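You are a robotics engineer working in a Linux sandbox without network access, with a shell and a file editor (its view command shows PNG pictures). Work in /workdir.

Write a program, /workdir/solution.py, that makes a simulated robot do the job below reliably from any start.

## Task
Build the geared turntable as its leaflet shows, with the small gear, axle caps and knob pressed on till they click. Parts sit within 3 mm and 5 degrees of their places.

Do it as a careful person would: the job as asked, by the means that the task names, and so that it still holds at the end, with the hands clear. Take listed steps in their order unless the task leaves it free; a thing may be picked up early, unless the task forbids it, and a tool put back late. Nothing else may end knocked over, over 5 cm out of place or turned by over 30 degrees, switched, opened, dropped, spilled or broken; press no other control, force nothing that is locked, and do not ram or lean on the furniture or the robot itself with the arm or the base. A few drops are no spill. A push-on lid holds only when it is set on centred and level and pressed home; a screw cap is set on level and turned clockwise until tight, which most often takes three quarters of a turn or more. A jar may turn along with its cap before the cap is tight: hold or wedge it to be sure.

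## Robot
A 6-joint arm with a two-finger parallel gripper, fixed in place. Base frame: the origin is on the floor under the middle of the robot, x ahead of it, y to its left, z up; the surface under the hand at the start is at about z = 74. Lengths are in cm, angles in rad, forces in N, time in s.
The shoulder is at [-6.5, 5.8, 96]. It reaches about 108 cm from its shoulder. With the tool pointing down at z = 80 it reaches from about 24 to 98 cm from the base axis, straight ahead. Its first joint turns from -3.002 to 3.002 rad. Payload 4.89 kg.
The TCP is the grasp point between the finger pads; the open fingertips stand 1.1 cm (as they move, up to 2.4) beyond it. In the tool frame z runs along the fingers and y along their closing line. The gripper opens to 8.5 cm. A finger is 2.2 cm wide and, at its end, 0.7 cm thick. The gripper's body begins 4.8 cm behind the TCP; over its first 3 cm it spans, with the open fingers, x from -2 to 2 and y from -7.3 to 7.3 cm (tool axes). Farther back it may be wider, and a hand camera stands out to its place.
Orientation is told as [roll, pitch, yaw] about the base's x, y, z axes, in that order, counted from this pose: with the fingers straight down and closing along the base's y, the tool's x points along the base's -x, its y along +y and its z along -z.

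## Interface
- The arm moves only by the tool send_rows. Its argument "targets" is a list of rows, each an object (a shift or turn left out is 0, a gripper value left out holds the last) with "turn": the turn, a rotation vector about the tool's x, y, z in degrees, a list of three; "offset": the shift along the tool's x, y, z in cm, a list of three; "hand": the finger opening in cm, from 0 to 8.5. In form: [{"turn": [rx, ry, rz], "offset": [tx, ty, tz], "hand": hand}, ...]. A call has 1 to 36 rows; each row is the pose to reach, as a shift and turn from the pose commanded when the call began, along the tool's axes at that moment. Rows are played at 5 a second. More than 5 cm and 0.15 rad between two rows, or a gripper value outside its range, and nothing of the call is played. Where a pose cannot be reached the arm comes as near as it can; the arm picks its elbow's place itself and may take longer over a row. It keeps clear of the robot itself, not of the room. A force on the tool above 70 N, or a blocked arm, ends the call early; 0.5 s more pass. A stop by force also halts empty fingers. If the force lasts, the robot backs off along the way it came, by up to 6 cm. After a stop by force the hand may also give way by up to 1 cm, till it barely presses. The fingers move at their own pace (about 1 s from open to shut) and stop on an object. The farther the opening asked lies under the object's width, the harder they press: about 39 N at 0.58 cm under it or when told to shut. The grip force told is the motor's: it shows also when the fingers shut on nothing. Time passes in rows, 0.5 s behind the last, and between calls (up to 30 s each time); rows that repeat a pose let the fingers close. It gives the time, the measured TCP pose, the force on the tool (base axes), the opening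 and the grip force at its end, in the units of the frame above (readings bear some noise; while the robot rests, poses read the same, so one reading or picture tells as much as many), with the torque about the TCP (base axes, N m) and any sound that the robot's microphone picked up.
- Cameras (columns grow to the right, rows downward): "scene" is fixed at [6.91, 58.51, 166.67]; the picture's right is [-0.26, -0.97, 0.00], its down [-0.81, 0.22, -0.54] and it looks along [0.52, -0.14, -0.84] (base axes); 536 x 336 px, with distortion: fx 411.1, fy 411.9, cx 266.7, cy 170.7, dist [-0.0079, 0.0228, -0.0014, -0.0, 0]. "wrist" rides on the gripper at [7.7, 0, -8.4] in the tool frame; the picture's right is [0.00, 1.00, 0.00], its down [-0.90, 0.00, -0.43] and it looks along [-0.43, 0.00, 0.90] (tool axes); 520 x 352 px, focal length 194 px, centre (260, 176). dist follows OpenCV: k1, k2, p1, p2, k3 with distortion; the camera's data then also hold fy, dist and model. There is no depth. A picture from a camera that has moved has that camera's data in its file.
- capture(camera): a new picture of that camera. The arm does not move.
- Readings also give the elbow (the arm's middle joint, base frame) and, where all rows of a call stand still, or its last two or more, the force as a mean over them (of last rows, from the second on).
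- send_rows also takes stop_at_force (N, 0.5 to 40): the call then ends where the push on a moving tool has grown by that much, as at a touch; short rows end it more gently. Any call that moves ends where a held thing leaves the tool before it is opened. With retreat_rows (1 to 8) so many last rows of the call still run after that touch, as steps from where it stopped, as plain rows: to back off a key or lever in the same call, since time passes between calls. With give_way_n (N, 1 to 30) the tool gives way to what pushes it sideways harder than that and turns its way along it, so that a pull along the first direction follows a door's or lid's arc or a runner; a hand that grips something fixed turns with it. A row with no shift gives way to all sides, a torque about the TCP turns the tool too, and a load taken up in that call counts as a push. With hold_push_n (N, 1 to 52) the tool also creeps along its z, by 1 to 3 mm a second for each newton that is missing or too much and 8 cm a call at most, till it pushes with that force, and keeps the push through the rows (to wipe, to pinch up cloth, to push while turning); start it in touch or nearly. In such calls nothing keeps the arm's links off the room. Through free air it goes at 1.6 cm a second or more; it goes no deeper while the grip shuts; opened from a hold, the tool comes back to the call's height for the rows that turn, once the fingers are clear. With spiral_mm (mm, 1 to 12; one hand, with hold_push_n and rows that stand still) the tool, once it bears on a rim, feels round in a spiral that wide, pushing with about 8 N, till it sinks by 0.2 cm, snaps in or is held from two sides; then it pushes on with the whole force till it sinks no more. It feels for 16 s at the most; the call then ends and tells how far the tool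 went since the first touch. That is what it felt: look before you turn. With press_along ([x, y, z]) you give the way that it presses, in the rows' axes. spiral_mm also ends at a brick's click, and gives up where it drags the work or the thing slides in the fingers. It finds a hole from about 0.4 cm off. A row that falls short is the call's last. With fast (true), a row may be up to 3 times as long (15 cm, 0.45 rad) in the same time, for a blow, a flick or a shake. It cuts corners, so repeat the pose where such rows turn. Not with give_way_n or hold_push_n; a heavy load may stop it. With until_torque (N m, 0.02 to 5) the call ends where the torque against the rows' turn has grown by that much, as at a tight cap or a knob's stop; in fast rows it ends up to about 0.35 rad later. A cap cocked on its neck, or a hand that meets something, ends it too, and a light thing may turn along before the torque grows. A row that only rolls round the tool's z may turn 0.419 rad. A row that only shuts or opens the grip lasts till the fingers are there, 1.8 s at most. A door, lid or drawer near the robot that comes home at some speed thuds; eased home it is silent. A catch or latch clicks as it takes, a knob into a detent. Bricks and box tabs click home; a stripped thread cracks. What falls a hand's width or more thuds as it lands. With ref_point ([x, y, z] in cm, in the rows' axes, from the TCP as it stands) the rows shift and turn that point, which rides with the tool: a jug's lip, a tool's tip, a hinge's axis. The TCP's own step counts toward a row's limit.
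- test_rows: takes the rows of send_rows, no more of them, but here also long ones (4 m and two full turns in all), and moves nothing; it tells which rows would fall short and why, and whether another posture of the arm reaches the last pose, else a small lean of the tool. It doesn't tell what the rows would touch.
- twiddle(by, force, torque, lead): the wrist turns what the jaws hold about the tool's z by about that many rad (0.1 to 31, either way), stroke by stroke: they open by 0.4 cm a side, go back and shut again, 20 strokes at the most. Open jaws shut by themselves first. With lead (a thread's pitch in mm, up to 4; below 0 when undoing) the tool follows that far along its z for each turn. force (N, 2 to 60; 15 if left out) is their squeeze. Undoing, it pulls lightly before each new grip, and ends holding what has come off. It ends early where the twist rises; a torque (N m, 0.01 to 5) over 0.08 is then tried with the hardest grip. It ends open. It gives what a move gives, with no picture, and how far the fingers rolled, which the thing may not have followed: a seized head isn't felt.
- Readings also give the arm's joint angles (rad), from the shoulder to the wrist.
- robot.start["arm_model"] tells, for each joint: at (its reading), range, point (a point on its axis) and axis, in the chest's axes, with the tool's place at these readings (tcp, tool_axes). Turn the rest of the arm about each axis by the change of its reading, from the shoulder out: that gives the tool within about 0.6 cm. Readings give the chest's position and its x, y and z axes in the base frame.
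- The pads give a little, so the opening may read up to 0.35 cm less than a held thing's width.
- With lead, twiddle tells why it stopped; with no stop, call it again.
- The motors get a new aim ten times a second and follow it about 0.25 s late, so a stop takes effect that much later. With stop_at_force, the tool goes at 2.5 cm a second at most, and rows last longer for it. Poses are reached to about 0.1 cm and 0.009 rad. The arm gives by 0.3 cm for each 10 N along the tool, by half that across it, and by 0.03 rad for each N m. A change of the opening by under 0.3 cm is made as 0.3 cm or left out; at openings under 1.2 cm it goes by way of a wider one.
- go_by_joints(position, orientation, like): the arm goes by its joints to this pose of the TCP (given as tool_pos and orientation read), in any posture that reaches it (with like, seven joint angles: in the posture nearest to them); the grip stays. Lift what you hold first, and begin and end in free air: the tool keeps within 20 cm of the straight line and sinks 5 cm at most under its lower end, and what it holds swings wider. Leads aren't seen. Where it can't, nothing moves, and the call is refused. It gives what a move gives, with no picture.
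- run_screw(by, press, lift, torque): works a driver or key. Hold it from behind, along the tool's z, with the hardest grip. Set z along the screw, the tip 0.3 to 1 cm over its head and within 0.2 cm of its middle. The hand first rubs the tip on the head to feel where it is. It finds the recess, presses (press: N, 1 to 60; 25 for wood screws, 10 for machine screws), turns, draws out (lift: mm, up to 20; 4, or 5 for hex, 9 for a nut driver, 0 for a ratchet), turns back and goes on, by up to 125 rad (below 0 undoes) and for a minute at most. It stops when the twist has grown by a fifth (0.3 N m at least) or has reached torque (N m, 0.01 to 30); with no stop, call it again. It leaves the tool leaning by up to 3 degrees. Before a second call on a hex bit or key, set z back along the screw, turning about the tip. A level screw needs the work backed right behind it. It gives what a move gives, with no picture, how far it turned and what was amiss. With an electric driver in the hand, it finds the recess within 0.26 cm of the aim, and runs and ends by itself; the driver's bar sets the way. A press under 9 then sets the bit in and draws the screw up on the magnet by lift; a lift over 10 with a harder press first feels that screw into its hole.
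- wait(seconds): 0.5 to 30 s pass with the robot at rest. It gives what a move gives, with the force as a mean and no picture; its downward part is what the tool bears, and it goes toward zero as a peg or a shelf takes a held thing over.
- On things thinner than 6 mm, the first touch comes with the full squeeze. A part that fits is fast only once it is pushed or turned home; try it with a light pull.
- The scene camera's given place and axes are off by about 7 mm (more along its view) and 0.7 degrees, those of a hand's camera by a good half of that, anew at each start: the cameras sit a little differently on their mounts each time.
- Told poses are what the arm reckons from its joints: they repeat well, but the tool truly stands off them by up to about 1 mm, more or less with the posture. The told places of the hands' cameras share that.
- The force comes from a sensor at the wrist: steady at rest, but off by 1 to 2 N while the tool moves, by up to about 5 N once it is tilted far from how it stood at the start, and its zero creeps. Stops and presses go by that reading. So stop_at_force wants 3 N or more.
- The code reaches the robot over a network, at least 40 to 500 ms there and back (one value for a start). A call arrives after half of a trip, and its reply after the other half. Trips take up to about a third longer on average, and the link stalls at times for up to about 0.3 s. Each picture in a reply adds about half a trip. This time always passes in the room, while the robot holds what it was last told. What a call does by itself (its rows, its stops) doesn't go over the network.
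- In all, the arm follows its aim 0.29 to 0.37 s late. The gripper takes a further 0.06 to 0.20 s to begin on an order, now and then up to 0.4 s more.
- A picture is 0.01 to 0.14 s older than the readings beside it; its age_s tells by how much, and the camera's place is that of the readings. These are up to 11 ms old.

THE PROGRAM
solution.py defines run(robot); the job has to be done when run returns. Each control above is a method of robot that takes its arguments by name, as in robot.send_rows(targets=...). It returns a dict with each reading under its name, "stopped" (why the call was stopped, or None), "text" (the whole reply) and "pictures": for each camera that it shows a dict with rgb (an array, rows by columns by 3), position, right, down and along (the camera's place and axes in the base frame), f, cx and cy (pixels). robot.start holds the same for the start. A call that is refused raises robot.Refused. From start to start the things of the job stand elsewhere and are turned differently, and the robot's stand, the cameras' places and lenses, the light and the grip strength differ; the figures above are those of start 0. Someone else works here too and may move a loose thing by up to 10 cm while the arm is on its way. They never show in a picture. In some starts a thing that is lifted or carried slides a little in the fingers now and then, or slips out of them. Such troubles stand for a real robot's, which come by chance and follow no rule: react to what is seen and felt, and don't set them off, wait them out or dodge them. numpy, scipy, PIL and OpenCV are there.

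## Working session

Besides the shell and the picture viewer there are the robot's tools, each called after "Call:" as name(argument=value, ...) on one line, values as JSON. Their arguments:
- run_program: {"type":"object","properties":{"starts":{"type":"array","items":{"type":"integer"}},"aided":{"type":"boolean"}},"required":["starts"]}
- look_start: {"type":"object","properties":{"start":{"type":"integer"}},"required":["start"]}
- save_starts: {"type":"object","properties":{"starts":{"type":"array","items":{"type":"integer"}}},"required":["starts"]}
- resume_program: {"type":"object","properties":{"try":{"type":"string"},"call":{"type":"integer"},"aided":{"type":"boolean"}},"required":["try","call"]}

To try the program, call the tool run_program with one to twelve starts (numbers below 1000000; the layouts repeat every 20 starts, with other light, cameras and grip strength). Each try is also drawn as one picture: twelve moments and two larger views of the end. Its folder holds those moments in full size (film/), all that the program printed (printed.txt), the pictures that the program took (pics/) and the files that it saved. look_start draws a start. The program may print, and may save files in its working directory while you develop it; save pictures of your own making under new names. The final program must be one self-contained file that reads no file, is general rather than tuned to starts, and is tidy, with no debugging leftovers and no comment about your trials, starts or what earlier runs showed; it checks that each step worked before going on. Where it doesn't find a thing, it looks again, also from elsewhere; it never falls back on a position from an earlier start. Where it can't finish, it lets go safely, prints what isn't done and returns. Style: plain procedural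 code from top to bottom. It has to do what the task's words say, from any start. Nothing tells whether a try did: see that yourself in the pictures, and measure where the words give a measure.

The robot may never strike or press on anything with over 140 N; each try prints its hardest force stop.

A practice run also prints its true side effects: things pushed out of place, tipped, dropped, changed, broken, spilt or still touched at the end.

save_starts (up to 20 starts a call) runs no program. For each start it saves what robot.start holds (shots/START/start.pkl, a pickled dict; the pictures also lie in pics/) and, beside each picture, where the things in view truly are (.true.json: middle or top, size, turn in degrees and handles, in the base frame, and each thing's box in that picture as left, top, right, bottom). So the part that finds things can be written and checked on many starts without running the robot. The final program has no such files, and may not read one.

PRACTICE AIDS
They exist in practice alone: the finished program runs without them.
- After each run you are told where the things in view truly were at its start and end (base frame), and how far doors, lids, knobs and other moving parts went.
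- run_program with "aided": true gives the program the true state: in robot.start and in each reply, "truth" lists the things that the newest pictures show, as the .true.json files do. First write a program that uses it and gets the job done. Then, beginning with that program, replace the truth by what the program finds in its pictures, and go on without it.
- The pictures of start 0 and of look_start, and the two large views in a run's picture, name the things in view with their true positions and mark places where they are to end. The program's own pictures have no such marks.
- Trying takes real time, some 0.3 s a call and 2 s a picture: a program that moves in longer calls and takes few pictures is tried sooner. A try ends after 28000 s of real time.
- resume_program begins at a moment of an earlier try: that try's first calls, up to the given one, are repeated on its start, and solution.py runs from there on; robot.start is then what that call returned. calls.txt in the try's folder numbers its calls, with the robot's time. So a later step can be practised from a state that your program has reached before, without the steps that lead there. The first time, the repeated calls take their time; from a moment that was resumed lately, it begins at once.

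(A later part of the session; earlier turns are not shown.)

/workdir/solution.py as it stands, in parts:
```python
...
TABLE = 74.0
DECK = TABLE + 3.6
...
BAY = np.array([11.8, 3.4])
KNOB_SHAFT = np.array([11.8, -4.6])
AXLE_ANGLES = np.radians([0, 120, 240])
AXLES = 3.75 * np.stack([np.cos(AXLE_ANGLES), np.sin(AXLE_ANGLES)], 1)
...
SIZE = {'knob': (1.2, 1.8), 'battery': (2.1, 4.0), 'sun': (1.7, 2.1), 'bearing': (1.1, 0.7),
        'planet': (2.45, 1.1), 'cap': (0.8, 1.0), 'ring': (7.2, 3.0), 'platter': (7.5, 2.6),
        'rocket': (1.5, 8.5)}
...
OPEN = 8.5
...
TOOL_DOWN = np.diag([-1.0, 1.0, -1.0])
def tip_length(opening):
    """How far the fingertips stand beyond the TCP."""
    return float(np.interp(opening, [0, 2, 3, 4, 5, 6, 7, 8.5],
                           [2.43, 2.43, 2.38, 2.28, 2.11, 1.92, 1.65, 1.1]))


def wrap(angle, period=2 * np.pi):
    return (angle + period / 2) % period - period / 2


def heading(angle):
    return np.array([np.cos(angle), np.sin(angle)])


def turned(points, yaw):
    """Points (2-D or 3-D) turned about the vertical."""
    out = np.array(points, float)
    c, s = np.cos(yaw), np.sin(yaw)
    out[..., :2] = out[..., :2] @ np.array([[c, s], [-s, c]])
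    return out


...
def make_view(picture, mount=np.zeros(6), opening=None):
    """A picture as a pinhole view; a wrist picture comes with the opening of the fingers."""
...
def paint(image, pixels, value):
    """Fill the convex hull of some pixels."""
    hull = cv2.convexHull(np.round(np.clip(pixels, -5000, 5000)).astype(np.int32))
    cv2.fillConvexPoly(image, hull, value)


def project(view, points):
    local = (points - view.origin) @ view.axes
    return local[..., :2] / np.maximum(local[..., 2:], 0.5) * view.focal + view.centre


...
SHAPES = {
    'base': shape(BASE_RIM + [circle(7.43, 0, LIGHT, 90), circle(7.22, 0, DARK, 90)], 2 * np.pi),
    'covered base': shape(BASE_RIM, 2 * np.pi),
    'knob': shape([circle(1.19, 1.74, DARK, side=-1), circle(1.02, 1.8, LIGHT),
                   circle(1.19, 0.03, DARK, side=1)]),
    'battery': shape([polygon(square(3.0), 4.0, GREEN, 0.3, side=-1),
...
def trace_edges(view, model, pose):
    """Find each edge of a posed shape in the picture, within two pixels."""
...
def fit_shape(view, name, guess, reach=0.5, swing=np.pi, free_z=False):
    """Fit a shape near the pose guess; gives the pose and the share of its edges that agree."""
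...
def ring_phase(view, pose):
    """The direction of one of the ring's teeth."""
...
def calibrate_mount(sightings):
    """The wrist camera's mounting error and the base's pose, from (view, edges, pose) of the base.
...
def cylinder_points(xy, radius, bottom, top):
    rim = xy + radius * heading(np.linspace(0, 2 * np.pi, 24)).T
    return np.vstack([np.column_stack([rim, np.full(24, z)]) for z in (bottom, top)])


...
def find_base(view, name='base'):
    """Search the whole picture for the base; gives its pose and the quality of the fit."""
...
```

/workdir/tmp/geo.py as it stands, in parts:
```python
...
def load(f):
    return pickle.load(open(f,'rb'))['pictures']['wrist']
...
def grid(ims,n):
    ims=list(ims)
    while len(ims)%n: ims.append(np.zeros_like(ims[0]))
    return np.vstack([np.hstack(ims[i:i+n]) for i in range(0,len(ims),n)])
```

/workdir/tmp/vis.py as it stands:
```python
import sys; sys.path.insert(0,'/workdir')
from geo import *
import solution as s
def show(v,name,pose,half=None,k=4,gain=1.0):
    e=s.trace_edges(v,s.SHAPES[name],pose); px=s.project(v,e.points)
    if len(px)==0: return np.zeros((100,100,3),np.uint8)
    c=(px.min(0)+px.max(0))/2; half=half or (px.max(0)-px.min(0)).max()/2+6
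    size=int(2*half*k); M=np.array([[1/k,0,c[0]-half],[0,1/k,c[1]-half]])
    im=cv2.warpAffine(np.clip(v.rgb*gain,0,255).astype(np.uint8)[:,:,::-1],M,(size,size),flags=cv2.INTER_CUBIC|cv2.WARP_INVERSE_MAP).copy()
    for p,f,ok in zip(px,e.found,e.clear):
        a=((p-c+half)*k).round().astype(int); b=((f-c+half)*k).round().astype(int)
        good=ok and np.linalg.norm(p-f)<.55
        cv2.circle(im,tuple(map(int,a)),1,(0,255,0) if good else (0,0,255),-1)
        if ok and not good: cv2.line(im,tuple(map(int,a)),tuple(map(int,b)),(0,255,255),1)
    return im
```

```bash
cd /workdir; cat > mk.sh <<'E'
#!/bin/bash
# mk.sh [extra files]: build solution.py; "final" strips the lines marked #DBG
cd /workdir
if [ "$1" = final ]; then cat src/[0-9]_*.py | grep -v '#DBG' > solution.py
else cat src/[0-9]_*.py "$@" > solution.py; fi
python -m py_compile solution.py
E
cat > src/2_motion.py <<'E'


# ---------------------------------------------------------------------------------------------
# Moving the arm. The tool's orientation is a yaw about the vertical and an outward lean.
# ---------------------------------------------------------------------------------------------
SWIVEL = np.array([6.0, 0.0])
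CRUISE = TABLE + 9.7
arm = SimpleNamespace(robot=None, reply=None, pos=None, rot=None, yaw=0.0, lean=0.0, opening=OPEN,
                      mount=np.zeros(6), held=None)


def note(reply):
    """Take over the readings of a reply."""
    arm.reply = reply
    arm.pos = np.array(reply['tool_pos'], float)
    arm.rot = Rotation.from_euler('xyz', reply['orientation']).as_matrix() @ TOOL_DOWN
    by_joints = reply['joint angles'][0] - reply['joint angles'][-1]
    arm.yaw = by_joints + wrap(reply['orientation'][2] - by_joints)
    arm.lean = -reply['orientation'][1]
    arm.opening = reply['grip_width']
    log_reply(reply)  #DBG
    return reply


def tool_axes(yaw, lean=0.0):
    return Rotation.from_euler('yz', [-lean, yaw]).as_matrix() @ TOOL_DOWN


def azimuth(xy):
    return float(np.arctan2(xy[1] - SWIVEL[1], xy[0] - SWIVEL[0]))


def within_reach(pos, yaw, lean):
    """Whether the elbow stays well bent at this pose."""
    wrist = pos - 24.2 * tool_axes(yaw, lean)[:, 2]
    out = np.sqrt(max(np.sum((wrist[:2] - SWIVEL) ** 2) - 13.3 ** 2, 0.0)) - 10.0
    return 15.0 < out and np.hypot(out, wrist[2] - 96.0) < 79.3


def row(shift=(0, 0, 0), rot=None):
    """A row for a shift in base axes and for new tool axes."""
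    turn = Rotation.from_matrix(arm.rot.T @ (arm.rot if rot is None else rot))
    return {'offset': (arm.rot.T @ shift).tolist(), 'turn': np.degrees(turn.as_rotvec()).tolist()}


def send(rows, **options):
    return note(arm.robot.send_rows(targets=rows, **options))


def move(pos, yaw=None, lean=None, hand=None, stride=3.0, **options):
    """Go straight to a pose, easing in and out; the last row lets the arm settle."""
    yaw = arm.yaw if yaw is None else yaw
    lean = arm.lean if lean is None else lean
    if abs(yaw - arm.yaw) > 2.6:
        move((arm.pos + pos) / 2, (arm.yaw + yaw) / 2, (arm.lean + lean) / 2, hand, stride, **options)
    shift = np.array(pos, float) - arm.pos
    count = max(np.linalg.norm(shift) / stride, np.hypot(yaw - arm.yaw, lean - arm.lean) / 0.09)
    count = int(np.clip(np.ceil(count), 1, 35))
    steps = np.minimum(np.arange(1, count + 2) / count, 1.0)
    rows = [row(s * shift, tool_axes(arm.yaw + s * (yaw - arm.yaw), arm.lean + s * (lean - arm.lean)))
            for s in steps ** 2 * (3 - 2 * steps)]
    if hand is not None:
        rows[0]['hand'] = float(hand)
    return send(rows, **options)


def shift_by(shift, stride=3.0, **options):
    """Shift the tool without turning it."""
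    count = int(np.clip(np.ceil(np.linalg.norm(shift) / stride), 1, 36))
    return send([row(np.array(shift, float) * (i + 1) / count) for i in range(count)], **options)


def set_hand(opening):
    return send([{'hand': float(np.clip(opening, 0, OPEN))}])


def lowest_drop():
    """How far the fingertips, or the foot of what they hold, hang below the TCP."""
    return max(2.5, -(arm.rot @ arm.held.offset)[2] if arm.held else 0.0)


def rise():
    """Go straight up until everything on the table is cleared."""
    if arm.pos[2] < CRUISE + lowest_drop() - 0.3:
        move([*arm.pos[:2], CRUISE + lowest_drop()], stride=2.0)


def travel(pos, yaw, lean=0.0, hand=None):
    """Go to a pose at cruising height or above."""
    rise()
    return move(pos, yaw, lean, hand)


def look():
    """A wrist view, with the hand and what it holds masked out."""
    picture = arm.robot.capture(camera='wrist')['pictures']['wrist']
    log_picture(picture)  #DBG
    return make_view(picture, arm.mount, arm.opening)


def hand_points(opening):
    """Points on the parts of the hand that come lowest, in the tool frame."""
    gap, tip = opening / 2, tip_length(opening)
    across = np.linspace(-1, 1, 5)
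    outer = [(1.1, gap, tip), (1.1, gap + 0.75, tip), (1.1, gap + 1.2, tip - 1.0),
             (1.1, gap + 1.6, tip - 1.9), (1.4, gap + 1.9, tip - 3.4), (1.9, gap + 3.0, tip - 4.3),
             (2.0, 7.3, -5.5), (2.2, 3.5, -4.8), (2.2, 0.0, -4.8)]
    points = [(half * x, side * y, z) for half, y, z in outer for x in across for side in (-1, 1)]
    points += [(x, 2.4 * y, z) for x, z in ((4.0, -7.5), (6.0, -7.3), (9.8, -7.0)) for y in across]
    return np.array(points)


def clearance(pos, yaw, lean, opening, obstacles):
    """The hand's least distance from upright cylinders given as (x, y, radius, top)."""
    points = pos + hand_points(opening) @ tool_axes(yaw, lean).T
    aside = np.linalg.norm(points[:, None, :2] - obstacles[:, :2], axis=2) - obstacles[:, 2]
    return float(np.maximum(aside, points[:, 2:] - obstacles[:, 3]).min())
E
cat > tmp/dbg.py <<'E'


import pickle, sys
np.set_printoptions(precision=3, suppress=True, linewidth=220)
DBG = SimpleNamespace(n=0, verbose=False, calls=0, file=None)


def dbg(*a):
    if DBG.file is None:
        DBG.file = open('log.txt', 'w')
    print(*a, file=DBG.file, flush=True)


def log_reply(r):
    DBG.calls += 1
    if 'truth' in r:
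        DBG.truth = r['truth']
    extra = {k: (v[:110] if isinstance(v, str) else v) for k, v in r.items() if v and k not in (
        't', 'tool_pos', 'orientation', 'force', 'wrist_torque', 'grip_width', 'grip_force', 'joint angles', 'elbow',
        "joints allow a turn about the tool's z of", 'chest position', 'chest axes', 'truth', 'pictures', 'text', 'arm_model')
        and not k.startswith('stopped in')}
    dbg('   .', r['t'], r['tool_pos'], r['orientation'], 'F', r['force'], 'T', r['wrist_torque'], 'w', r['grip_width'], r['grip_force'], extra or '')


def log_picture(p):
    DBG.n += 1
    DBG.calls += 1
    pickle.dump(dict(picture=p, mount=arm.mount, opening=arm.opening, pos=arm.pos, rot=arm.rot, held=arm.held and dict(vars(arm.held))), open(f'p{DBG.n:03d}.pkl', 'wb'))
    dbg('   picture', DBG.n, 'call', DBG.calls - 1)
E
cat > tmp/exp1.py <<'E'


NAMES = {'planet gear': 'planet', 'axle cap': 'cap', 'small gear': 'sun', 'platter': 'platter', 'model rocket': 'rocket', 'speed knob': 'knob', 'axle bearing': 'bearing', 'battery': 'battery', 'ring gear': 'ring'}
GRIPS = {'knob': (2.4, 0.5), 'battery': (3.0, 2.5), 'sun': (1.8, 1.25), 'bearing': (2.2, 0.15), 'planet': (4.85, 0.2),
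         'cap': (1.58, 0.15), 'ring': (0.75, 1.45), 'platter': (4.44, 1.25), 'rocket': (2.5, 3.4)}
room = SimpleNamespace(base=None, loose=[])


def truth_map():
    T = arm.robot.capture(camera='scene')['truth']; DBG.calls += 1
    return T


def true_loose(T):
    return [SimpleNamespace(kind=NAMES[t['name']], xy=np.array(t['centre'][:2])) for t in T if t['name'] in NAMES and t['foot_top_z'][0] < 74.3]


def calibrate():
    b = [t for t in DBG.truth if t['name'] == 'turntable base'][0]; y = np.radians(b['yaw'])
    base = np.r_[np.array(b['centre'][:2]) - 3.5 * heading(y), DECK, y]
    for attempt in range(3):
        S = []
        for turn, back, z in ((0, 0, 102), (-1.7, 1, 97), (-1.2, 5, 86.5), (0.6, 1, 86.5), (1.7, 4, 90)):
            yaw = azimuth(base) - 0.2 + turn
            travel([*(base[:2] + back * heading(yaw)), z], yaw, hand=2.0)
            view = look()
            pose, q = fit_shape(view, 'base', base, reach=2.0, swing=0.06, free_z=True)
            if q < 0.6:
                pose, q = find_base(view)
                pose, q = fit_shape(view, 'base', pose, free_z=True, swing=0.02)
            S.append((view, trace_edges(view, SHAPES['base'], pose), pose))
            base = np.r_[pose[:2], DECK, pose[3]]
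            if len(S) == 1:
                arm.mount, base, _ = calibrate_mount(S)
        mount, base, worst = calibrate_mount(S)
        dbg('CAL', mount, base, worst)
        if worst < 0.5:
            arm.mount, room.base = mount, base
            return


def on_base(spot):
    return room.base[:2] + turned(spot, room.base[3])


def obstacles(skip=None):
    out = [(*t.xy, SIZE[t.kind][0], TABLE + SIZE[t.kind][1]) for t in room.loose if t is not skip]
    out += [(*on_base((x, y)), 1.3, DECK) for x in np.linspace(-7, 14, 15) for y in np.linspace(-7, 7, 11)]
    out += [(*on_base(s), r, DECK + h) for s, r, h in [(a, 0.8, 2.3) for a in AXLES] + [(BAY, 2.1, 2.5), (KNOB_SHAFT, 1.2, 2.0), ((0, 0), 1.7, 1.3)]]
    return np.array(out)


def grasp_pose(kind, pose, yaw, lean):
    width, height = GRIPS[kind]
    xy = pose[:2] + (6.83 * heading(yaw + np.pi / 2) if kind == 'ring' else 0)
    return np.array([*xy, pose[2] + height + 1.1 * np.sin(lean)]) - tip_length(width) * tool_axes(yaw, lean)[:, 2]


def plan_grasp(thing, pose):
    kind = thing.kind
    yaws = azimuth(pose) + np.arange(-2.0, 2.01, 0.125)
    if kind in ('battery', 'planet'):
        period = SHAPES[kind].period
        yaws = yaws + wrap(pose[3] - yaws, period)
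    best = None
    for yaw in yaws:
        for lean in (0, 0.15, 0.25, 0.35, 0.45, 0.55):
            pos = grasp_pose(kind, pose, yaw, lean)
            if within_reach(pos + [0, 0, 9], yaw, lean):
                gap = clearance(pos, yaw, lean, GRIPS[kind][0] + 1.3, obstacles(thing))
                cost = 3 * max(0, 1.0 - gap) + 0.15 * abs(yaw - azimuth(pose)) + 2 * lean + 0.5 * (lean > 0)
                if best is None or cost < best[0]:
                    best = (cost, yaw, lean, gap)
                break
    return best[1:]


def foot():
    return arm.pos + arm.rot @ arm.held.offset


def held_pose():
    return np.r_[foot(), arm.yaw + arm.held.turn]


def pick(kind):
    for attempt in range(4):
        room.loose = true_loose(truth_map())
        things = [t for t in room.loose if t.kind == kind]
        if not things:
            rise(); move([30, 0 if azimuth(room.base) > 0.3 else 40, 100], 0.3); continue
        thing = min(things, key=lambda t: np.linalg.norm(t.xy - room.base[:2]))
        pose = np.r_[thing.xy, TABLE, 0]
        width = GRIPS[kind][0]
        yaw, lean, gap = plan_grasp(thing, pose)
        dbg('PICK', kind, thing.xy, yaw, lean, gap)
        pos = grasp_pose(kind, pose, yaw, lean)
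        travel([*pos[:2], CRUISE + 2.5], yaw, lean, hand=width + 1.3)
        pose, q = fit_shape(look(), kind, pose, reach=1.5)
        dbg(' far', pose, q)
        if q < 0.4:
            continue
        yaw, lean, gap = plan_grasp(thing, pose)
        pos = grasp_pose(kind, pose, yaw, lean)
        move(pos + [0, 0, min(SIZE[kind][1] - GRIPS[kind][1] + 0.8, 6)], yaw, lean)
        view = look()
        pose, q = fit_shape(view, kind, pose, reach=0.5, swing=0.1)
        dbg(' near', pose, q, fit_shape(view, kind, pose, reach=0.2, swing=0.03, free_z=True))
        if q < 0.3:
            continue
        pos = grasp_pose(kind, pose, yaw, lean)
        move([*pos[:2], arm.pos[2]], yaw, lean)
        shift_by(pos - arm.pos, stride=0.5, stop_at_force=6)
        set_hand(0)
        view = look()
        guess = pose.copy()
        guess[:2] += arm.rot[:2, 1] * np.dot(arm.rot[:2, 1], arm.pos[:2] - pos[:2])
        pose2, q = fit_shape(view, kind, guess, reach=0.3, swing=0.1)
        if kind == 'ring':
            pose2[3] = ring_phase(view, pose2)
        arm.held = SimpleNamespace(kind=kind, offset=arm.rot.T @ (pose2[:3] - arm.pos), turn=pose2[3] - arm.yaw)
        dbg(' held', pose2, q, 'diff', arm.rot.T @ (pose2 - guess)[:3], 'offset', arm.held.offset, 'w', arm.opening)
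        rise()
        room.loose.remove(thing)
        if lean > 0:
            spots = [np.array([6, 0]) + r * heading(azimuth(pose) + a) for r in (84, 80, 76, 72) for a in (0, .1, -.1, .2, -.2)]
            ob = obstacles()
            spot = max(spots, key=lambda p: min((np.linalg.norm(ob[:, :2] - p, axis=1) - ob[:, 2]).min() - SIZE[kind][0], 6))
            move(arm.pos + np.r_[spot - foot()[:2], 0])
            shift_by([0, 0, TABLE + 1 - foot()[2]], stride=2)
            shift_by([0, 0, -1.3], stride=0.3, stop_at_force=4)
            let_go(); move([30, 0 if azimuth(room.base) > 0.3 else 40, 100], 0.3, 0)
            continue
        return True
    raise RuntimeError('no ' + kind)


def let_go():
    set_hand(arm.opening + 1.0)
    arm.held = None
    rise()


def hover(spot, yaws, name='base'):
    kind = arm.held.kind
    xy = on_base(spot)
    ob = obstacles()
    ob = ob[np.linalg.norm(ob[:, :2] - xy, axis=1) > 0.01] if kind != 'ring' else ob
    def cost(yaw):
        pos = np.r_[xy, DECK + 0.1] - tool_axes(yaw) @ arm.held.offset
        return 3 * max(0, 0.8 - clearance(pos, yaw, 0, arm.opening + 1.0, ob[ob[:, 3] != DECK])) + 0.15 * abs(yaw - azimuth(xy))
    yaw = min([y for y in yaws if abs(y - azimuth(xy)) < 2.2], key=cost)
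    travel(np.r_[xy, CRUISE] - tool_axes(yaw) @ arm.held.offset, yaw)
    view = look()
    pose, q = fit_shape(view, kind, held_pose(), reach=0.4, swing=0.1)
    dbg(' in hand', arm.rot.T @ (pose - held_pose())[:3], (pose - held_pose())[3] * (kind != 'ring'), q)
    paint(view.free, project(view, cylinder_points(foot()[:2], SIZE[kind][0] + .1, foot()[2], foot()[2] + SIZE[kind][1])), 0) if kind != 'ring' else 0
    base, q = fit_shape(view, name, room.base, reach=0.5, swing=0.02, free_z=name == 'base')
    dbg(' base', base - room.base, q)
    if q > 0.5 and name == 'base':
        room.base = np.r_[base[:2], DECK, base[3]]
    return view, yaw


def align(xy, z, yaw):
    for dz in (0.9, 0.45, 0.0):
        move(np.r_[xy, z + dz] - tool_axes(yaw) @ arm.held.offset, yaw, 0.0, stride=1.5)
        dbg(' align', foot() - np.r_[xy, DECK], arm.yaw - yaw)


def feel_down(xy, z, force=4):
    shift_by([0, 0, z - foot()[2]], stride=0.15, stop_at_force=force)
    dbg(' FELT', foot() - np.r_[xy, DECK], bool(arm.reply['stopped']), arm.reply.get('heard'))


def press_steps(xy):
    for f in range(10, 52, 3):
        r = send([{}] * 6, hold_push_n=f)
        dbg(' PUSH', f, foot() - np.r_[xy, DECK], r.get('heard'))
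        if r.get('heard') or foot()[2] < DECK - 0.1:
            break


def check(kind, spot, z):
    xy = on_base(spot)
    yaw = arm.yaw
    move([*(xy + 5 * heading(yaw)), CRUISE + 2.5], yaw)
    view = look()
    pose, q = fit_shape(view, kind, [*xy, z, 0], reach=0.5)
    dbg(' CHECK', kind, pose - np.r_[xy, DECK, 0], q, fit_shape(view, kind, pose, reach=0.2, swing=0.05, free_z=True)[0] - np.r_[xy, DECK, 0])
    T = [t for t in arm.robot.capture(camera='wrist')['truth'] if NAMES.get(t['name']) == kind and np.linalg.norm(t['centre'][:2] - xy) < 2]; DBG.calls += 1
    dbg(' TRUE', [(t['centre'], t['yaw'], t['tilt'], t['foot_top_z']) for t in T])
    return view, pose


def run(robot):
    arm.robot = robot
    note(robot.start)
    calibrate()
    free = lambda: azimuth(room.base) + np.arange(-2, 2.01, 0.125)
    pick('knob'); _, yaw = hover(KNOB_SHAFT, free()); xy = on_base(KNOB_SHAFT)
    align(xy, DECK + 1.7, yaw); feel_down(xy, DECK); press_steps(xy); let_go(); check('knob', KNOB_SHAFT, DECK + .1)
    pick('battery'); _, yaw = hover(BAY, room.base[3] - arm.held.turn + np.arange(-8, 9) * np.pi / 2); xy = on_base(BAY)
    yaw += wrap(room.base[3] - arm.held.turn - yaw, np.pi / 2)
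    align(xy, DECK + 0.3, yaw); feel_down(xy, DECK - 2.4); let_go(); check('battery', BAY, DECK - 2)
    pick('sun'); _, yaw = hover((0, 0), free()); xy = on_base((0, 0))
    align(xy, DECK + 1.5, yaw); feel_down(xy, DECK); press_steps(xy); let_go(); check('sun', (0, 0), DECK + .1)
    for a in AXLES:
        pick('bearing'); _, yaw = hover(a, free()); xy = on_base(a)
        align(xy, DECK + 2.25, yaw); feel_down(xy, DECK - 0.2); let_go(); check('bearing', a, DECK + .1)
    for a, ang in zip(AXLES, AXLE_ANGLES):
        view, sun = check('sun', (0, 0), DECK + .1)
        pick('planet'); phi = room.base[3] + ang
        want = phi + np.pi - (np.pi - 12 * (phi - sun[3])) / 18
        _, yaw = hover(a, want - arm.held.turn + np.arange(-40, 40) * np.pi / 9); xy = on_base(a)
        align(xy, DECK + 2.25, yaw); feel_down(xy, DECK - 0.2); let_go(); view, planet = check('planet', a, DECK + .1)
    for a in AXLES:
        pick('cap'); _, yaw = hover(a, free()); xy = on_base(a)
        align(xy, DECK + 2.25, yaw); feel_down(xy, DECK + 1); press_steps(xy); let_go(); check('cap', a, DECK + 1.3)
    view, _ = check('sun', (0, 0), DECK + .1)
    waves = []
    for a, ang in zip(AXLES, AXLE_ANGLES):
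        planet, q = fit_shape(view, 'planet', [*on_base(a), DECK + .1, 0], reach=0.2)
        phi = room.base[3] + ang
        waves.append(48 * phi - 18 * (phi - planet[3]) + np.pi)
    dbg('ring phases', np.degrees(wrap(np.array(waves)) / 48))
    want = np.angle(np.exp(1j * np.array(waves)).sum()) / 48
    pick('ring'); _, yaw = hover((0, 0), want - arm.held.turn + np.arange(-100, 100) * np.pi / 24); xy = on_base((0, 0))
    align(xy, DECK + 1.6, yaw); feel_down(xy, DECK - 0.2); let_go(); check('ring', (0, 0), DECK)
    pick('platter'); _, yaw = hover((0, 0), free(), 'covered base'); xy = on_base((0, 0))
    align(xy, DECK + 3.4, yaw); feel_down(xy, DECK + 2); let_go(); check('platter', (0, 0), DECK + 2.4)
    pick('rocket'); _, yaw = hover((0, 0), free(), 'covered base'); xy = on_base((0, 0))
    align(xy, DECK + 5.3, yaw); feel_down(xy, DECK + 2.5); let_go()
E
./mk.sh tmp/dbg.py tmp/exp1.py && echo built
```

```text
built
```

Call:
run_program(starts=[2], aided=true)

```text
start 2: the program crashed; ended at 290 s after 178 calls; force stops 0; side effects: tt planet2 is still touched; picture: runs/008_start2/film.png
truly, at the start (base frame, cm): turntable base middle [68.3, 1.5, 76.8], turned -91.0 degrees; battery middle [51.7, -8.1, 76.0], turned 86.0 degrees; axle bearing middle [76.2, 22.5, 74.3], turned 128.0 degrees; planet gear middle [76.8, 30.5, 74.5], turned 28.0 degrees; axle bearing middle [88.0, 30.2, 74.3], turned -179.0 degrees; planet gear middle [80.4, 43.6, 74.5], turned 42.0 degrees; axle bearing middle [66.6, 35.0, 74.3], turned 64.0 degrees; planet gear middle [50.3, 20.0, 74.5], turned -86.0 degrees; ring gear middle [66.3, -28.9, 75.5], turned -80.0 degrees; platter middle [87.9, -4.1, 75.3], turned 15.0 degrees; model rocket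 middle [88.6, 23.9, 78.2], turned -84.0 degrees; axle cap middle [64.3, 27.3, 74.5], turned 57.0 degrees; axle cap middle [57.3, 20.3, 74.5], turned -91.0 degrees; axle cap middle [53.1, 9.2, 74.5], turned -137.0 degrees; small gear middle [91.2, 9.2, 75.0], turned -63.0 degrees; speed knob middle [59.4, -16.3, 74.9], turned 166.0 degrees
truly, at the end (base frame, cm): turntable base middle [71.4, -7.5, 76.8], turned -91.0 degrees; battery middle [74.7, -15.8, 78.0], turned 88.0 degrees; axle bearing middle [71.9, -10.1, 77.9], turned -7.0 degrees; planet gear middle [76.8, 30.5, 74.5], turned 28.0 degrees; axle bearing middle [68.3, -2.0, 79.8], turned 109.0 degrees; planet gear middle [80.4, 43.6, 74.5], turned 42.0 degrees; axle bearing middle [74.9, -2.2, 79.7], turned 52.0 degrees; planet gear middle [50.2, 19.9, 84.4], turned -86.0 degrees; ring gear middle [66.3, -28.9, 75.5], turned -80.0 degrees; platter middle [87.9, -4.1, 75.3], turned 15.0 degrees; model rocket middle [88.6, 23.9, 78.2], turned -84.0 degrees; axle cap middle [64.3, 27.3, 74.5], turned 57.0 degrees; axle cap middle [57.3, 20.3, 74.5], turned -91.0 degrees; axle cap middle [53.1, 9.2, 74.5], turned -137.0 degrees; small gear middle [72.8, -3.7, 79.4], turned -67.0 degrees; speed knob middle [66.6, -15.7, 78.7], turned 167.0 degrees
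Traceback (most recent call last):
  File "solution.py", line 816, in run
    pick('planet'); phi = room.base[3] + ang
    ~~~~^^^^^^^^^^
  File "solution.py", line 727, in pick
    room.loose.remove(thing)
    ~~~~~~~~~~~~~~~~~^^^^^^^
ValueError: The truth value of an array with more than one element is ambiguous. Use a.any() or a.all()
```

```bash
cd /workdir; grep -v "^   " runs/008_start2/log.txt | cut -c1-200 | grep -v "PUSH 1[0-9]\|align"
```

```text
CAL [ 0.961 -0.553 -0.301 -0.04   0.004 -0.002] [71.083 -3.761 77.6    4.684] 32.455194072678154
CAL [ 0.528  0.182  0.018 -0.005  0.003 -0.007] [71.471 -4.104 77.6    4.689] 0.19531419907167852
PICK knob [ 59.4 -16.3] -0.29626032589717355 0 1.1347219228051941
 far [ 59.446 -16.491  74.      0.   ] 1.0
 near [ 59.422 -16.47   74.      0.   ] 0.9861111111111112 (array([ 59.482, -16.493,  73.893,   0.   ]), 0.9861111111111112)
 held [ 59.38  -16.674  74.      0.   ] 0.9310344827586207 diff [-0.02  -0.177  0.   ] offset [ 0.03  -0.171  2.85 ] w 2.39
 in hand [-0.036 -0.003  0.   ] 0.0 0.896551724137931
 base [ 0.012 -0.019 -0.008  0.003] 0.86
 FELT [ 0.002 -0.002  1.22 ] True None
 PUSH 22 [ 0.011 -0.03   0.039] snap
 CHECK knob [-0.043  0.005  0.1    0.   ] 0.8194444444444444 [-0.013 -0.018 -0.133  0.   ]
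 TRUE [([66.6, -15.7, 78.7], 167.0, 0, [77.7, 79.6])]
PICK battery [51.7 -8.1] 0.0 0 9.129007461921391
 far [51.649 -8.277 74.    -0.082] 0.8
 near [51.653 -8.284 74.    -0.076] 0.6875 (array([52.086, -8.35 , 73.324, -0.09 ]), 0.75)
 held [51.633 -8.467 74.    -0.08 ] 0.7777777777777778 diff [ 0.005 -0.165 -0.   ] offset [-0.027 -0.18   4.959] w 3.01
 in hand [ 0.003  0.048 -0.   ] -0.008991257239107011 0.9074074074074074
 base [-0.002  0.024  0.001 -0.002] 0.9485530546623794
 FELT [ 0.05  -0.02  -1.209] True None
 CHECK battery [ 0.113  0.003 -2.    -0.021] 0.5625 [ 0.028  0.011 -1.648 -0.03 ]
 TRUE [([74.7, -15.8, 78.0], 88.0, 0, [76.0, 80.0])]
PICK sun [91.2  9.2] 0.10756444752982854 0 2.4831271319648653
 far [91.215  9.016 74.    -0.048] 0.8832116788321168
 near [91.243  9.028 74.    -0.047] 0.5206611570247934 (array([91.007,  9.019, 74.413, -0.047]), 0.55)
 held [90.946  8.808 74.    -0.143] 0.3103448275862069 diff [ 0.318 -0.27  -0.003] offset [ 0.329 -0.288  3.747] w 1.76
 in hand [ 0.217  0.164 -0.001] 0.09072055085516215 0.36666666666666664
 base [-0.018 -0.029 -0.016 -0.002] 0.8924302788844621
 FELT [0.006 0.01  1.371] True None
 PUSH 22 [ 0.049 -0.007  1.362] None
 PUSH 25 [ 0.049 -0.001  1.361] None
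 PUSH 28 [ 0.059 -0.011  1.361] None
 PUSH 31 [ 0.069 -0.011  1.371] None
 PUSH 34 [ 0.079 -0.019  1.372] None
 PUSH 37 [ 0.099 -0.019  1.362] None
 PUSH 40 [ 0.119 -0.019  1.362] None
 PUSH 43 [ 0.119 -0.019  1.342] None
 PUSH 46 [ 0.139 -0.019  1.342] None
 PUSH 49 [ 0.149 -0.019  1.332] None
 CHECK sun [ 0.519 -0.314  0.1   -0.135] 0.16901408450704225 [ 0.509 -0.314  0.138 -0.127]
 TRUE [([72.8, -3.7, 79.4], -67.0, 38, [77.3, 81.5])]
PICK bearing [76.2 22.5] 0.3101680607879859 0 2.0609075625964426
 far [76.194 22.37  74.     0.   ] 0.75
 near [76.175 22.365 74.     0.   ] 0.8875 (array([76.166, 22.363, 74.011,  0.   ]), 0.875)
 held [76.193 22.268 74.     0.   ] 0.9102564102564102 diff [ 0.012 -0.121 -0.   ] offset [ 0.061 -0.128  2.55 ] w 2.16
 in hand [-0.176  0.043  0.   ] 0.0 1.0
 base [ 0.035  0.036 -0.009 -0.001] 0.90234375
 FELT [-0.023 -0.07   2.012] True None
 CHECK bearing [0.005 0.04  0.1   0.   ] 0.3625 [ 0.044 -0.405 -3.102  0.   ]
 TRUE []
PICK bearing [66.6 35. ] 0.5237543765566435 0 3.5400000000000063
 far [66.634 34.871 74.     0.   ] 0.8
 near [66.617 34.837 74.     0.   ] 1.0 (array([66.623, 34.84 , 73.988,  0.   ]), 1.0)
 held [66.716 34.687 74.     0.   ] 1.0 diff [-0.01  -0.113 -0.   ] offset [-0.015 -0.113  2.61 ] w 2.2
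 in hand [-0.004 -0.018 -0.   ] 0.0 0.7307692307692307
 base [-0.018 -0.01   0.01  -0.   ] 0.9043824701195219
 FELT [0.12  0.006 2.   ] True None
 CHECK bearing [0.477 0.005 0.1   0.   ] 0.5375 [ 0.293 -0.029  1.151  0.   ]
 TRUE [([74.9, -2.2, 79.7], 52.0, 14, [79.0, 80.4])]
PICK bearing [88.  30.2] 0.9778773551609512 0 1.2388198339015264
 far [88.055 30.117 74.     0.   ] 0.8875
 near [88.057 30.135 74.     0.   ] 1.0 (array([88.041, 30.115, 74.042,  0.   ]), 1.0)
 held [88.14  30.105 74.     0.   ] 0.9873417721518988 diff [-0.021 -0.083  0.   ] offset [ 0.017 -0.083  2.63 ] w 2.2
 in hand [-0.132 -0.061  0.   ] 0.0 0.9873417721518988
 base [0.016 0.011 0.018 0.004] 0.7892156862745098
 FELT [-0.011  0.038  1.9  ] True None
 CHECK bearing [ 0.365 -0.209  0.1    0.   ] 0.2625 [ 0.133 -0.098  1.575  0.   ]
 TRUE [([68.3, -2.0, 79.8], 109.0, 8, [79.2, 80.4])]
 CHECK sun [ 0.395 -0.413  0.1   -0.134] 0.20422535211267606 [ 0.384 -0.41   0.11  -0.142]
 TRUE [([72.8, -3.7, 79.4], -67.0, 38, [77.3, 81.5])]
PICK planet [50.3 20. ] 0.3490658503988659 0 4.232598277835436
 far [50.253 19.869 74.     0.077] 0.8630952380952381
 near [50.229 19.851 74.     0.076] 0.6785714285714286 (array([50.113, 19.8  , 74.198,  0.075]), 0.7440476190476191)
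 held [50.299 19.74  74.     0.069] 0.6137931034482759 diff [-0.018 -0.131 -0.   ] offset [ 0.01  -0.136  2.3  ] w 4.84
```

```bash
cd /workdir; grep -n "picture\|PICK\|FELT\|CHECK" runs/008_start2/log.txt | awk '{printf "%s %s %s| ", $2,$3,($2=="picture"?"":$4)}' | sed 's/picture //g' | cut -c1-1500; echo; sed -n '/PICK bearing \[66.6/,/CHECK/p' runs/008_start2/log.txt | cut -c1-170
cat > tmp/rv.py <<'E'
from vis import *
np.set_printoptions(precision=3,suppress=True,linewidth=200)
def rv(run,n):
    d=pickle.load(open(f'/workdir/runs/{run}/p{n:03d}.pkl','rb')); v=s.make_view(d['picture'],d['mount'],d['opening']); v.d=d; return v
def zoom(v,X,half=40,k=4,gain=1.0):
    c=s.project(v,np.array(X,float)); M=np.array([[1/k,0,c[0]-half],[0,1/k,c[1]-half]])
    return cv2.warpAffine(np.clip(v.rgb*gain,0,255).astype(np.uint8)[:,:,::-1],M,(int(2*half*k),)*2,flags=cv2.INTER_CUBIC|cv2.WARP_INVERSE_MAP).copy()
def athand(v,z=2.6,**kw): return zoom(v,v.d['pos']+v.d['rot']@[0,0,z],**kw)
E
```

```text
1 | 2 | 3 | 4 | 5 | 6 | 7 | 8 | 9 | 10 | knob [ 59.4| 11 | 12 | 13 | 14 | FELT [ 0.002| 15 | CHECK knob [-0.043| battery [51.7 -8.1]| 16 | 17 | 18 | 19 | FELT [ 0.05| 20 | CHECK battery [| sun [91.2 9.2]| 21 | 22 | 23 | 24 | FELT [0.006 0.01| 25 | CHECK sun [| bearing [76.2 22.5]| 26 | 27 | 28 | 29 | FELT [-0.023 -0.07| 30 | CHECK bearing [0.005| bearing [66.6 35.| 31 | 32 | 33 | 34 | FELT [0.12 0.006| 35 | CHECK bearing [0.477| bearing [88. 30.2]| 36 | 37 | 38 | 39 | FELT [-0.011 0.038| 40 | CHECK bearing [| 41 | CHECK sun [| planet [50.3 20.| 42 | 43 | 44 | 

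PICK bearing [66.6 35. ] 0.5237543765566435 0 3.5400000000000063
   . 219.0 [66.6, 35.0, 86.15] [0.0, 0.003, 0.527] F [-0.1, -0.4, 0.2] T [0.06, -0.02, -0.03] w 3.56 0.0 
   picture 31 call 126
 far [66.634 34.871 74.     0.   ] 0.8
   . 221.3 [66.65, 34.77, 77.85] [0.0, 0.002, 0.518] F [-0.2, 0.4, 0.5] T [-0.05, -0.03, -0.02] w 3.56 0.1 
   picture 32 call 128
 near [66.617 34.837 74.     0.   ] 1.0 (array([66.623, 34.84 , 73.988,  0.   ]), 1.0)
   . 223.0 [66.59, 34.91, 77.89] [0.0, 0.002, 0.518] F [0.3, 0.4, 0.4] T [-0.04, 0.03, -0.02] w 3.56 0.1 
   . 224.5 [66.65, 34.78, 76.61] [0.0, 0.002, 0.518] F [-0.2, 0.5, 0.8] T [-0.06, -0.03, -0.02] w 3.56 0.1 
   . 226.2 [66.65, 34.78, 76.61] [0.0, 0.002, 0.527] F [-0.1, 0.1, 0.6] T [-0.02, -0.03, -0.03] w 2.2 38.7 {'mean force': [-0.19, 0.42, 0.61]}
   picture 33 call 132
 held [66.716 34.687 74.     0.   ] 1.0 diff [-0.01  -0.113 -0.   ] offset [-0.015 -0.113  2.61 ] w 2.2
   . 228.7 [66.61, 34.79, 86.3] [0.0, 0.002, 0.527] F [0.0, 0.2, 0.0] T [-0.02, -0.01, -0.04] w 2.2 38.7 
   . 232.4 [74.59, -2.28, 86.17] [0.003, -0.004, 0.305] F [0.1, 0.2, 0.3] T [-0.02, 0.01, -0.03] w 2.2 38.8 
   picture 34 call 135
 in hand [-0.004 -0.018 -0.   ] 0.0 0.7307692307692307
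 base [-0.018 -0.01   0.01  -0.   ] 0.9043824701195219
   . 234.3 [74.71, -2.14, 83.41] [-0.003, 0.004, 0.314] F [-0.1, 0.2, 0.9] T [-0.02, -0.04, -0.02] w 2.2 39.0 
 align [-0.023  0.058  3.2  ] 0.0013758540880463022
   . 235.7 [74.68, -2.25, 82.92] [0.004, -0.004, 0.314] F [0.1, 0.5, 0.2] T [-0.06, 0.03, -0.03] w 2.2 38.8 
 align [-0.039 -0.028  2.71 ] 0.0013758540880466352
   . 237.0 [74.82, -2.2, 82.46] [-0.004, 0.003, 0.314] F [0.4, 0.8, 0.4] T [-0.11, 0.07, 0.0] w 2.2 38.5 
 align [ 0.09  -0.004  2.25 ] 0.0013758540880463022
   . 238.8 [74.85, -2.19, 82.21] [-0.004, 0.003, 0.314] F [0.0, 0.2, 0.4] T [-0.03, 0.0, 0.0] w 2.2 38.8 {'stopped': 'stopped in row 5: the force on the tool changed by a
 FELT [0.12  0.006 2.   ] True None
   . 240.1 [74.76, -2.16, 82.24] [-0.004, 0.003, 0.314] F [0.1, 0.4, 1.1] T [-0.05, 0.02, -0.02] w 3.17 0.0 {'mean force': [-0.07, 0.31, 0.8]}
   . 241.7 [74.82, -2.21, 86.21] [-0.004, 0.003, 0.314] F [-0.1, 0.2, 0.2] T [-0.03, -0.02, -0.04] w 3.17 0.1 
   . 243.1 [79.48, -0.69, 86.13] [0.009, 0.004, 0.316] F [-0.2, 0.2, 0.4] T [-0.04, -0.03, -0.03] w 3.17 0.0 
   picture 35 call 143
 CHECK bearing [0.477 0.005 0.1   0.   ] 0.5375 [ 0.293 -0.029  1.151  0.   ]
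```

```bash
cd /workdir; cat > tmp/exp2.py <<'E'


def run(robot):
    arm.robot = robot
    note(robot.start)
    move([60, 20, 90], 0.3)
    def rep(tag):
        print(tag, arm.pos - [60, 20, 90], np.array(arm.reply['orientation']), np.array(arm.reply['joint angles'])[[0, 1, 3, 4, 5, 6]])
    rep('start')
    for i in range(2):
        send([{}] * 3); rep('hold')
    for name, key, v, n in (('x', 'offset', [0.03, 0, 0], 7), ('y', 'offset', [0, 0.03, 0], 7), ('z', 'offset', [0, 0, 0.15], 4), ('ry', 'turn', [0, 0.15, 0], 6), ('rz', 'turn', [0, 0, 0.15], 6)):
        for sign in (1, -1):
            for i in range(n):
                send([{key: (sign * np.array(v)).tolist()}] * 2); rep(f'{name}{sign:+d}')
E
./mk.sh tmp/dbg.py tmp/exp2.py && echo built
```

```text
built
```

Call:
run_program(starts=[2])

```text
start 2: the program ran to its end; ended at 85 s after 63 calls; force stops 0; side effects: none; picture: runs/009_start2/film.png
truly, at the start (base frame, cm): turntable base middle [68.3, 1.5, 76.8], turned -91.0 degrees; battery middle [51.7, -8.1, 76.0], turned 86.0 degrees; axle bearing middle [76.2, 22.5, 74.3], turned 128.0 degrees; planet gear middle [76.8, 30.5, 74.5], turned 28.0 degrees; axle bearing middle [88.0, 30.2, 74.3], turned -179.0 degrees; planet gear middle [80.4, 43.6, 74.5], turned 42.0 degrees; axle bearing middle [66.6, 35.0, 74.3], turned 64.0 degrees; planet gear middle [50.3, 20.0, 74.5], turned -86.0 degrees; ring gear middle [66.3, -28.9, 75.5], turned -80.0 degrees; platter middle [87.9, -4.1, 75.3], turned 15.0 degrees; model rocket middle [88.6, 23.9, 78.2], turned -84.0 degrees; axle cap middle [64.3, 27.3, 74.5], turned 57.0 degrees; axle cap middle [57.3, 20.3, 74.5], turned -91.0 degrees; axle cap middle [53.1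, 9.2, 74.5], turned -137.0 degrees; small gear middle [91.2, 9.2, 75.0], turned -63.0 degrees; speed knob middle [59.4, -16.3, 74.9], turned 166.0 degrees
truly, at the end (base frame, cm): turntable base middle [68.3, 1.5, 76.8], turned -91.0 degrees; battery middle [51.7, -8.1, 76.0], turned 86.0 degrees; axle bearing middle [76.2, 22.5, 74.3], turned 128.0 degrees; planet gear middle [76.8, 30.5, 74.5], turned 28.0 degrees; axle bearing middle [88.0, 30.2, 74.3], turned -179.0 degrees; planet gear middle [80.4, 43.6, 74.5], turned 42.0 degrees; axle bearing middle [66.6, 35.0, 74.3], turned 64.0 degrees; planet gear middle [50.3, 20.0, 74.5], turned -86.0 degrees; ring gear middle [66.3, -28.9, 75.5], turned -80.0 degrees; platter middle [87.9, -4.1, 75.3], turned 15.0 degrees; model rocket middle [88.6, 23.9, 78.2], turned -84.0 degrees; axle cap middle [64.3, 27.3, 74.5], turned 57.0 degrees; axle cap middle [57.3, 20.3, 74.5], turned -91.0 degrees; axle cap middle [53.1, 9.2, 74.5], turned -137.0 degrees; small gear middle [91.2, 9.2, 75.0], turned -63.0 degrees; speed knob middle [59.4, -16.3, 74.9], turned 166.0 degrees
.332  1.85   2.183  1.574 -0.178]
z-1 [-0.04 -0.03 -0.3 ] [-0.003 -0.002  0.298] [ 0.12   0.328  1.848  2.178  1.574 -0.178]
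z-1 [-0.06 -0.03 -0.22] [-0.003 -0.002  0.298] [ 0.12   0.326  1.847  2.176  1.574 -0.178]
z-1 [-0.05 -0.02  0.  ] [-0.003  0.     0.298] [ 0.12   0.325  1.845  2.171  1.574 -0.178]
ry+1 [-0.05 -0.02  0.  ] [-0.003 -0.002  0.298] [ 0.12   0.325  1.845  2.171  1.574 -0.178]
ry+1 [-0.05 -0.02  0.  ] [-0.003 -0.002  0.298] [ 0.12   0.325  1.845  2.171  1.574 -0.178]
ry+1 [-0.04 -0.03  0.  ] [0.003 0.005 0.299] [ 0.119  0.326  1.84   2.161  1.569 -0.18 ]
ry+1 [-0.04 -0.03  0.  ] [0.003 0.005 0.299] [ 0.119  0.326  1.84   2.161  1.569 -0.18 ]
ry+1 [-0.03 -0.02  0.01] [-0.004  0.011  0.299] [ 0.122  0.33   1.834  2.154  1.576 -0.176]
ry+1 [-0.04 -0.02  0.  ] [-0.004  0.011  0.299] [ 0.122  0.33   1.834  2.154  1.576 -0.176]
ry-1 [-0.04 -0.02  0.  ] [-0.004  0.011  0.299] [ 0.122  0.33   1.834  2.154  1.576 -0.176]
ry-1 [-0.04 -0.02  0.  ] [-0.004  0.011  0.299] [ 0.122  0.33   1.834  2.154  1.576 -0.176]
ry-1 [-0.05 -0.03  0.  ] [0.003 0.005 0.299] [ 0.119  0.326  1.84   2.161  1.569 -0.18 ]
ry-1 [-0.04 -0.03  0.01] [0.003 0.005 0.299] [ 0.119  0.326  1.84   2.161  1.569 -0.18 ]
ry-1 [-0.04 -0.03  0.01] [0.003 0.005 0.299] [ 0.119  0.326  1.84   2.161  1.569 -0.18 ]
ry-1 [-0.05 -0.02  0.01] [-0.003 -0.002  0.299] [ 0.12   0.325  1.845  2.171  1.574 -0.176]
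rz+1 [-0.05 -0.03  0.01] [-0.003 -0.002  0.299] [ 0.12   0.325  1.845  2.171  1.574 -0.176]
rz+1 [-0.05 -0.02  0.01] [-0.003 -0.002  0.299] [ 0.12   0.325  1.845  2.171  1.574 -0.176]
rz+1 [-0.05 -0.02  0.01] [-0.003 -0.002  0.299] [ 0.12   0.325  1.845  2.171  1.574 -0.176]
rz+1 [-0.05 -0.03  0.01] [-0.003 -0.002  0.29 ] [ 0.12   0.325  1.845  2.171  1.574 -0.169]
rz+1 [-0.05 -0.03  0.01] [-0.003 -0.002  0.29 ] [ 0.12   0.325  1.845  2.171  1.574 -0.168]
rz+1 [-0.05 -0.03  0.01] [-0.003 -0.002  0.29 ] [ 0.12   0.325  1.845  2.171  1.574 -0.169]
rz-1 [-0.05 -0.03  0.01] [-0.003 -0.002  0.29 ] [ 0.12   0.325  1.845  2.171  1.574 -0.168]
rz-1 [-0.05 -0.03  0.01] [-0.003 -0.002  0.29 ] [ 0.12   0.325  1.845  2.171  1.574 -0.168]
rz-1 [-0.05 -0.03  0.01] [-0.003 -0.002  0.29 ] [ 0.12   0.325  1.845  2.171  1.574 -0.168]
rz-1 [-0.05 -0.03  0.01] [-0.003 -0.002  0.298] [ 0.12   0.325  1.845  2.171  1.574 -0.176]
rz-1 [-0.05 -0.03  0.01] [-0.003 -0.002  0.298] [ 0.12   0.325  1.845  2.171  1.574 -0.176]
rz-1 [-0.05 -0.03  0.01] [-0.003 -0.002  0.298] [ 0.12   0.325  1.845  2.171  1.574 -0.176]
```

```bash
cd /workdir; head -39 runs/009_start2/printed.txt
```

```text
start [-0.03 -0.02  0.  ] [-0.003  0.     0.298] [ 0.12   0.325  1.845  2.171  1.574 -0.178]
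hold [-0.04 -0.01  0.  ] [-0.003 -0.002  0.298] [ 0.12   0.325  1.845  2.171  1.574 -0.176]
hold [-0.04 -0.01  0.  ] [-0.003 -0.002  0.298] [ 0.12   0.325  1.845  2.171  1.574 -0.176]
x+1 [-0.04 -0.01  0.  ] [-0.003 -0.002  0.298] [ 0.12   0.325  1.845  2.171  1.574 -0.176]
x+1 [-0.04 -0.01  0.  ] [-0.003 -0.002  0.298] [ 0.12   0.325  1.845  2.171  1.574 -0.176]
x+1 [-0.04 -0.01  0.  ] [-0.003 -0.002  0.298] [ 0.12   0.325  1.845  2.171  1.574 -0.176]
x+1 [-0.16 -0.06  0.01] [-0.003 -0.002  0.298] [ 0.12   0.323  1.848  2.173  1.574 -0.178]
x+1 [-0.16 -0.06  0.  ] [-0.003 -0.002  0.298] [ 0.12   0.323  1.848  2.173  1.574 -0.178]
x+1 [-0.16 -0.05  0.  ] [-0.003 -0.002  0.298] [ 0.12   0.323  1.848  2.173  1.574 -0.178]
x+1 [-0.16 -0.06  0.  ] [-0.003 -0.002  0.298] [ 0.12   0.323  1.848  2.173  1.574 -0.178]
x-1 [-0.16 -0.06  0.  ] [-0.003 -0.002  0.298] [ 0.12   0.323  1.848  2.173  1.574 -0.178]
x-1 [-0.16 -0.06  0.  ] [-0.003 -0.002  0.298] [ 0.12   0.323  1.848  2.173  1.574 -0.178]
x-1 [-0.16 -0.05  0.  ] [-0.003 -0.002  0.298] [ 0.12   0.323  1.848  2.173  1.574 -0.178]
x-1 [-0.05 -0.01 -0.04] [-0.003  0.     0.298] [ 0.12   0.325  1.845  2.171  1.574 -0.176]
x-1 [-0.05 -0.02 -0.02] [-0.003 -0.002  0.298] [ 0.12   0.325  1.845  2.171  1.574 -0.176]
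x-1 [-0.05 -0.02 -0.02] [-0.003 -0.002  0.298] [ 0.12   0.325  1.845  2.171  1.574 -0.176]
x-1 [-0.05 -0.02 -0.02] [-0.003 -0.002  0.298] [ 0.12   0.325  1.845  2.171  1.574 -0.176]
y+1 [-0.05 -0.02 -0.03] [-0.003 -0.002  0.298] [ 0.12   0.325  1.845  2.171  1.574 -0.176]
y+1 [-0.01  0.06 -0.02] [-0.003  0.     0.298] [ 0.122  0.326  1.843  2.171  1.574 -0.176]
y+1 [-0.01  0.06 -0.01] [-0.003 -0.002  0.298] [ 0.122  0.326  1.843  2.171  1.574 -0.176]
y+1 [-0.01  0.06 -0.01] [-0.003 -0.002  0.298] [ 0.122  0.326  1.843  2.171  1.574 -0.176]
y+1 [-0.01  0.06 -0.01] [-0.003 -0.002  0.298] [ 0.122  0.326  1.843  2.171  1.574 -0.176]
y+1 [-0.08  0.19 -0.01] [-0.003 -0.002  0.298] [ 0.126  0.326  1.843  2.171  1.574 -0.173]
y+1 [-0.07  0.19 -0.01] [-0.003 -0.002  0.298] [ 0.124  0.326  1.843  2.171  1.574 -0.173]
y-1 [-0.07  0.19 -0.01] [-0.003 -0.002  0.298] [ 0.124  0.326  1.843  2.171  1.574 -0.173]
y-1 [-0.07  0.19 -0.01] [-0.003 -0.002  0.298] [ 0.124  0.326  1.843  2.171  1.574 -0.173]
y-1 [-0.01  0.04 -0.01] [-0.003 -0.002  0.298] [ 0.122  0.326  1.843  2.171  1.574 -0.176]
y-1 [-0.01  0.05 -0.01] [-0.003 -0.002  0.298] [ 0.122  0.326  1.843  2.171  1.574 -0.176]
y-1 [-0.01  0.05 -0.01] [-0.003 -0.002  0.298] [ 0.122  0.326  1.843  2.171  1.574 -0.176]
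y-1 [-0.01  0.05 -0.01] [-0.003 -0.002  0.298] [ 0.122  0.326  1.843  2.171  1.574 -0.176]
y-1 [-0.01  0.05 -0.01] [-0.003 -0.002  0.298] [ 0.122  0.326  1.843  2.171  1.574 -0.176]
z+1 [-0.05 -0.03 -0.11] [-0.003 -0.002  0.298] [ 0.12   0.326  1.847  2.175  1.574 -0.178]
z+1 [-0.04 -0.02 -0.3 ] [-0.003 -0.002  0.298] [ 0.12   0.328  1.848  2.178  1.574 -0.176]
z+1 [-0.05 -0.01 -0.4 ] [-0.003 -0.002  0.298] [ 0.12   0.33   1.85   2.182  1.574 -0.176]
z+1 [-0.06 -0.01 -0.6 ] [-0.003 -0.002  0.298] [ 0.12   0.333  1.852  2.187  1.574 -0.176]
z-1 [-0.05 -0.02 -0.5 ] [-0.003 -0.002  0.298] [ 0.12   0.332  1.85   2.183  1.574 -0.178]
z-1 [-0.04 -0.03 -0.3 ] [-0.003 -0.002  0.298] [ 0.12   0.328  1.848  2.178  1.574 -0.178]
z-1 [-0.06 -0.03 -0.22] [-0.003 -0.002  0.298] [ 0.12   0.326  1.847  2.176  1.574 -0.178]
z-1 [-0.05 -0.02  0.  ] [-0.003  0.     0.298] [ 0.12   0.325  1.845  2.171  1.574 -0.178]
```

```bash
cd /workdir/tmp
cat > t4.py <<'E'
from rv import *
R='008_start2'
ims=[athand(rv(R,22),z=5,half=50,k=3),athand(rv(R,23),z=2.5,half=50,k=3),athand(rv(R,24),z=2.5,half=50,k=3),athand(rv(R,13),z=2,half=50,k=3)]
ims+=[athand(rv(R,n),z=2.2,half=25,k=6,gain=1.3) for n in (28,29,38,39)]
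cv2.imwrite('a.png',grid(ims,4))
E
python t4.py && echo ok
```

```text
ok
```

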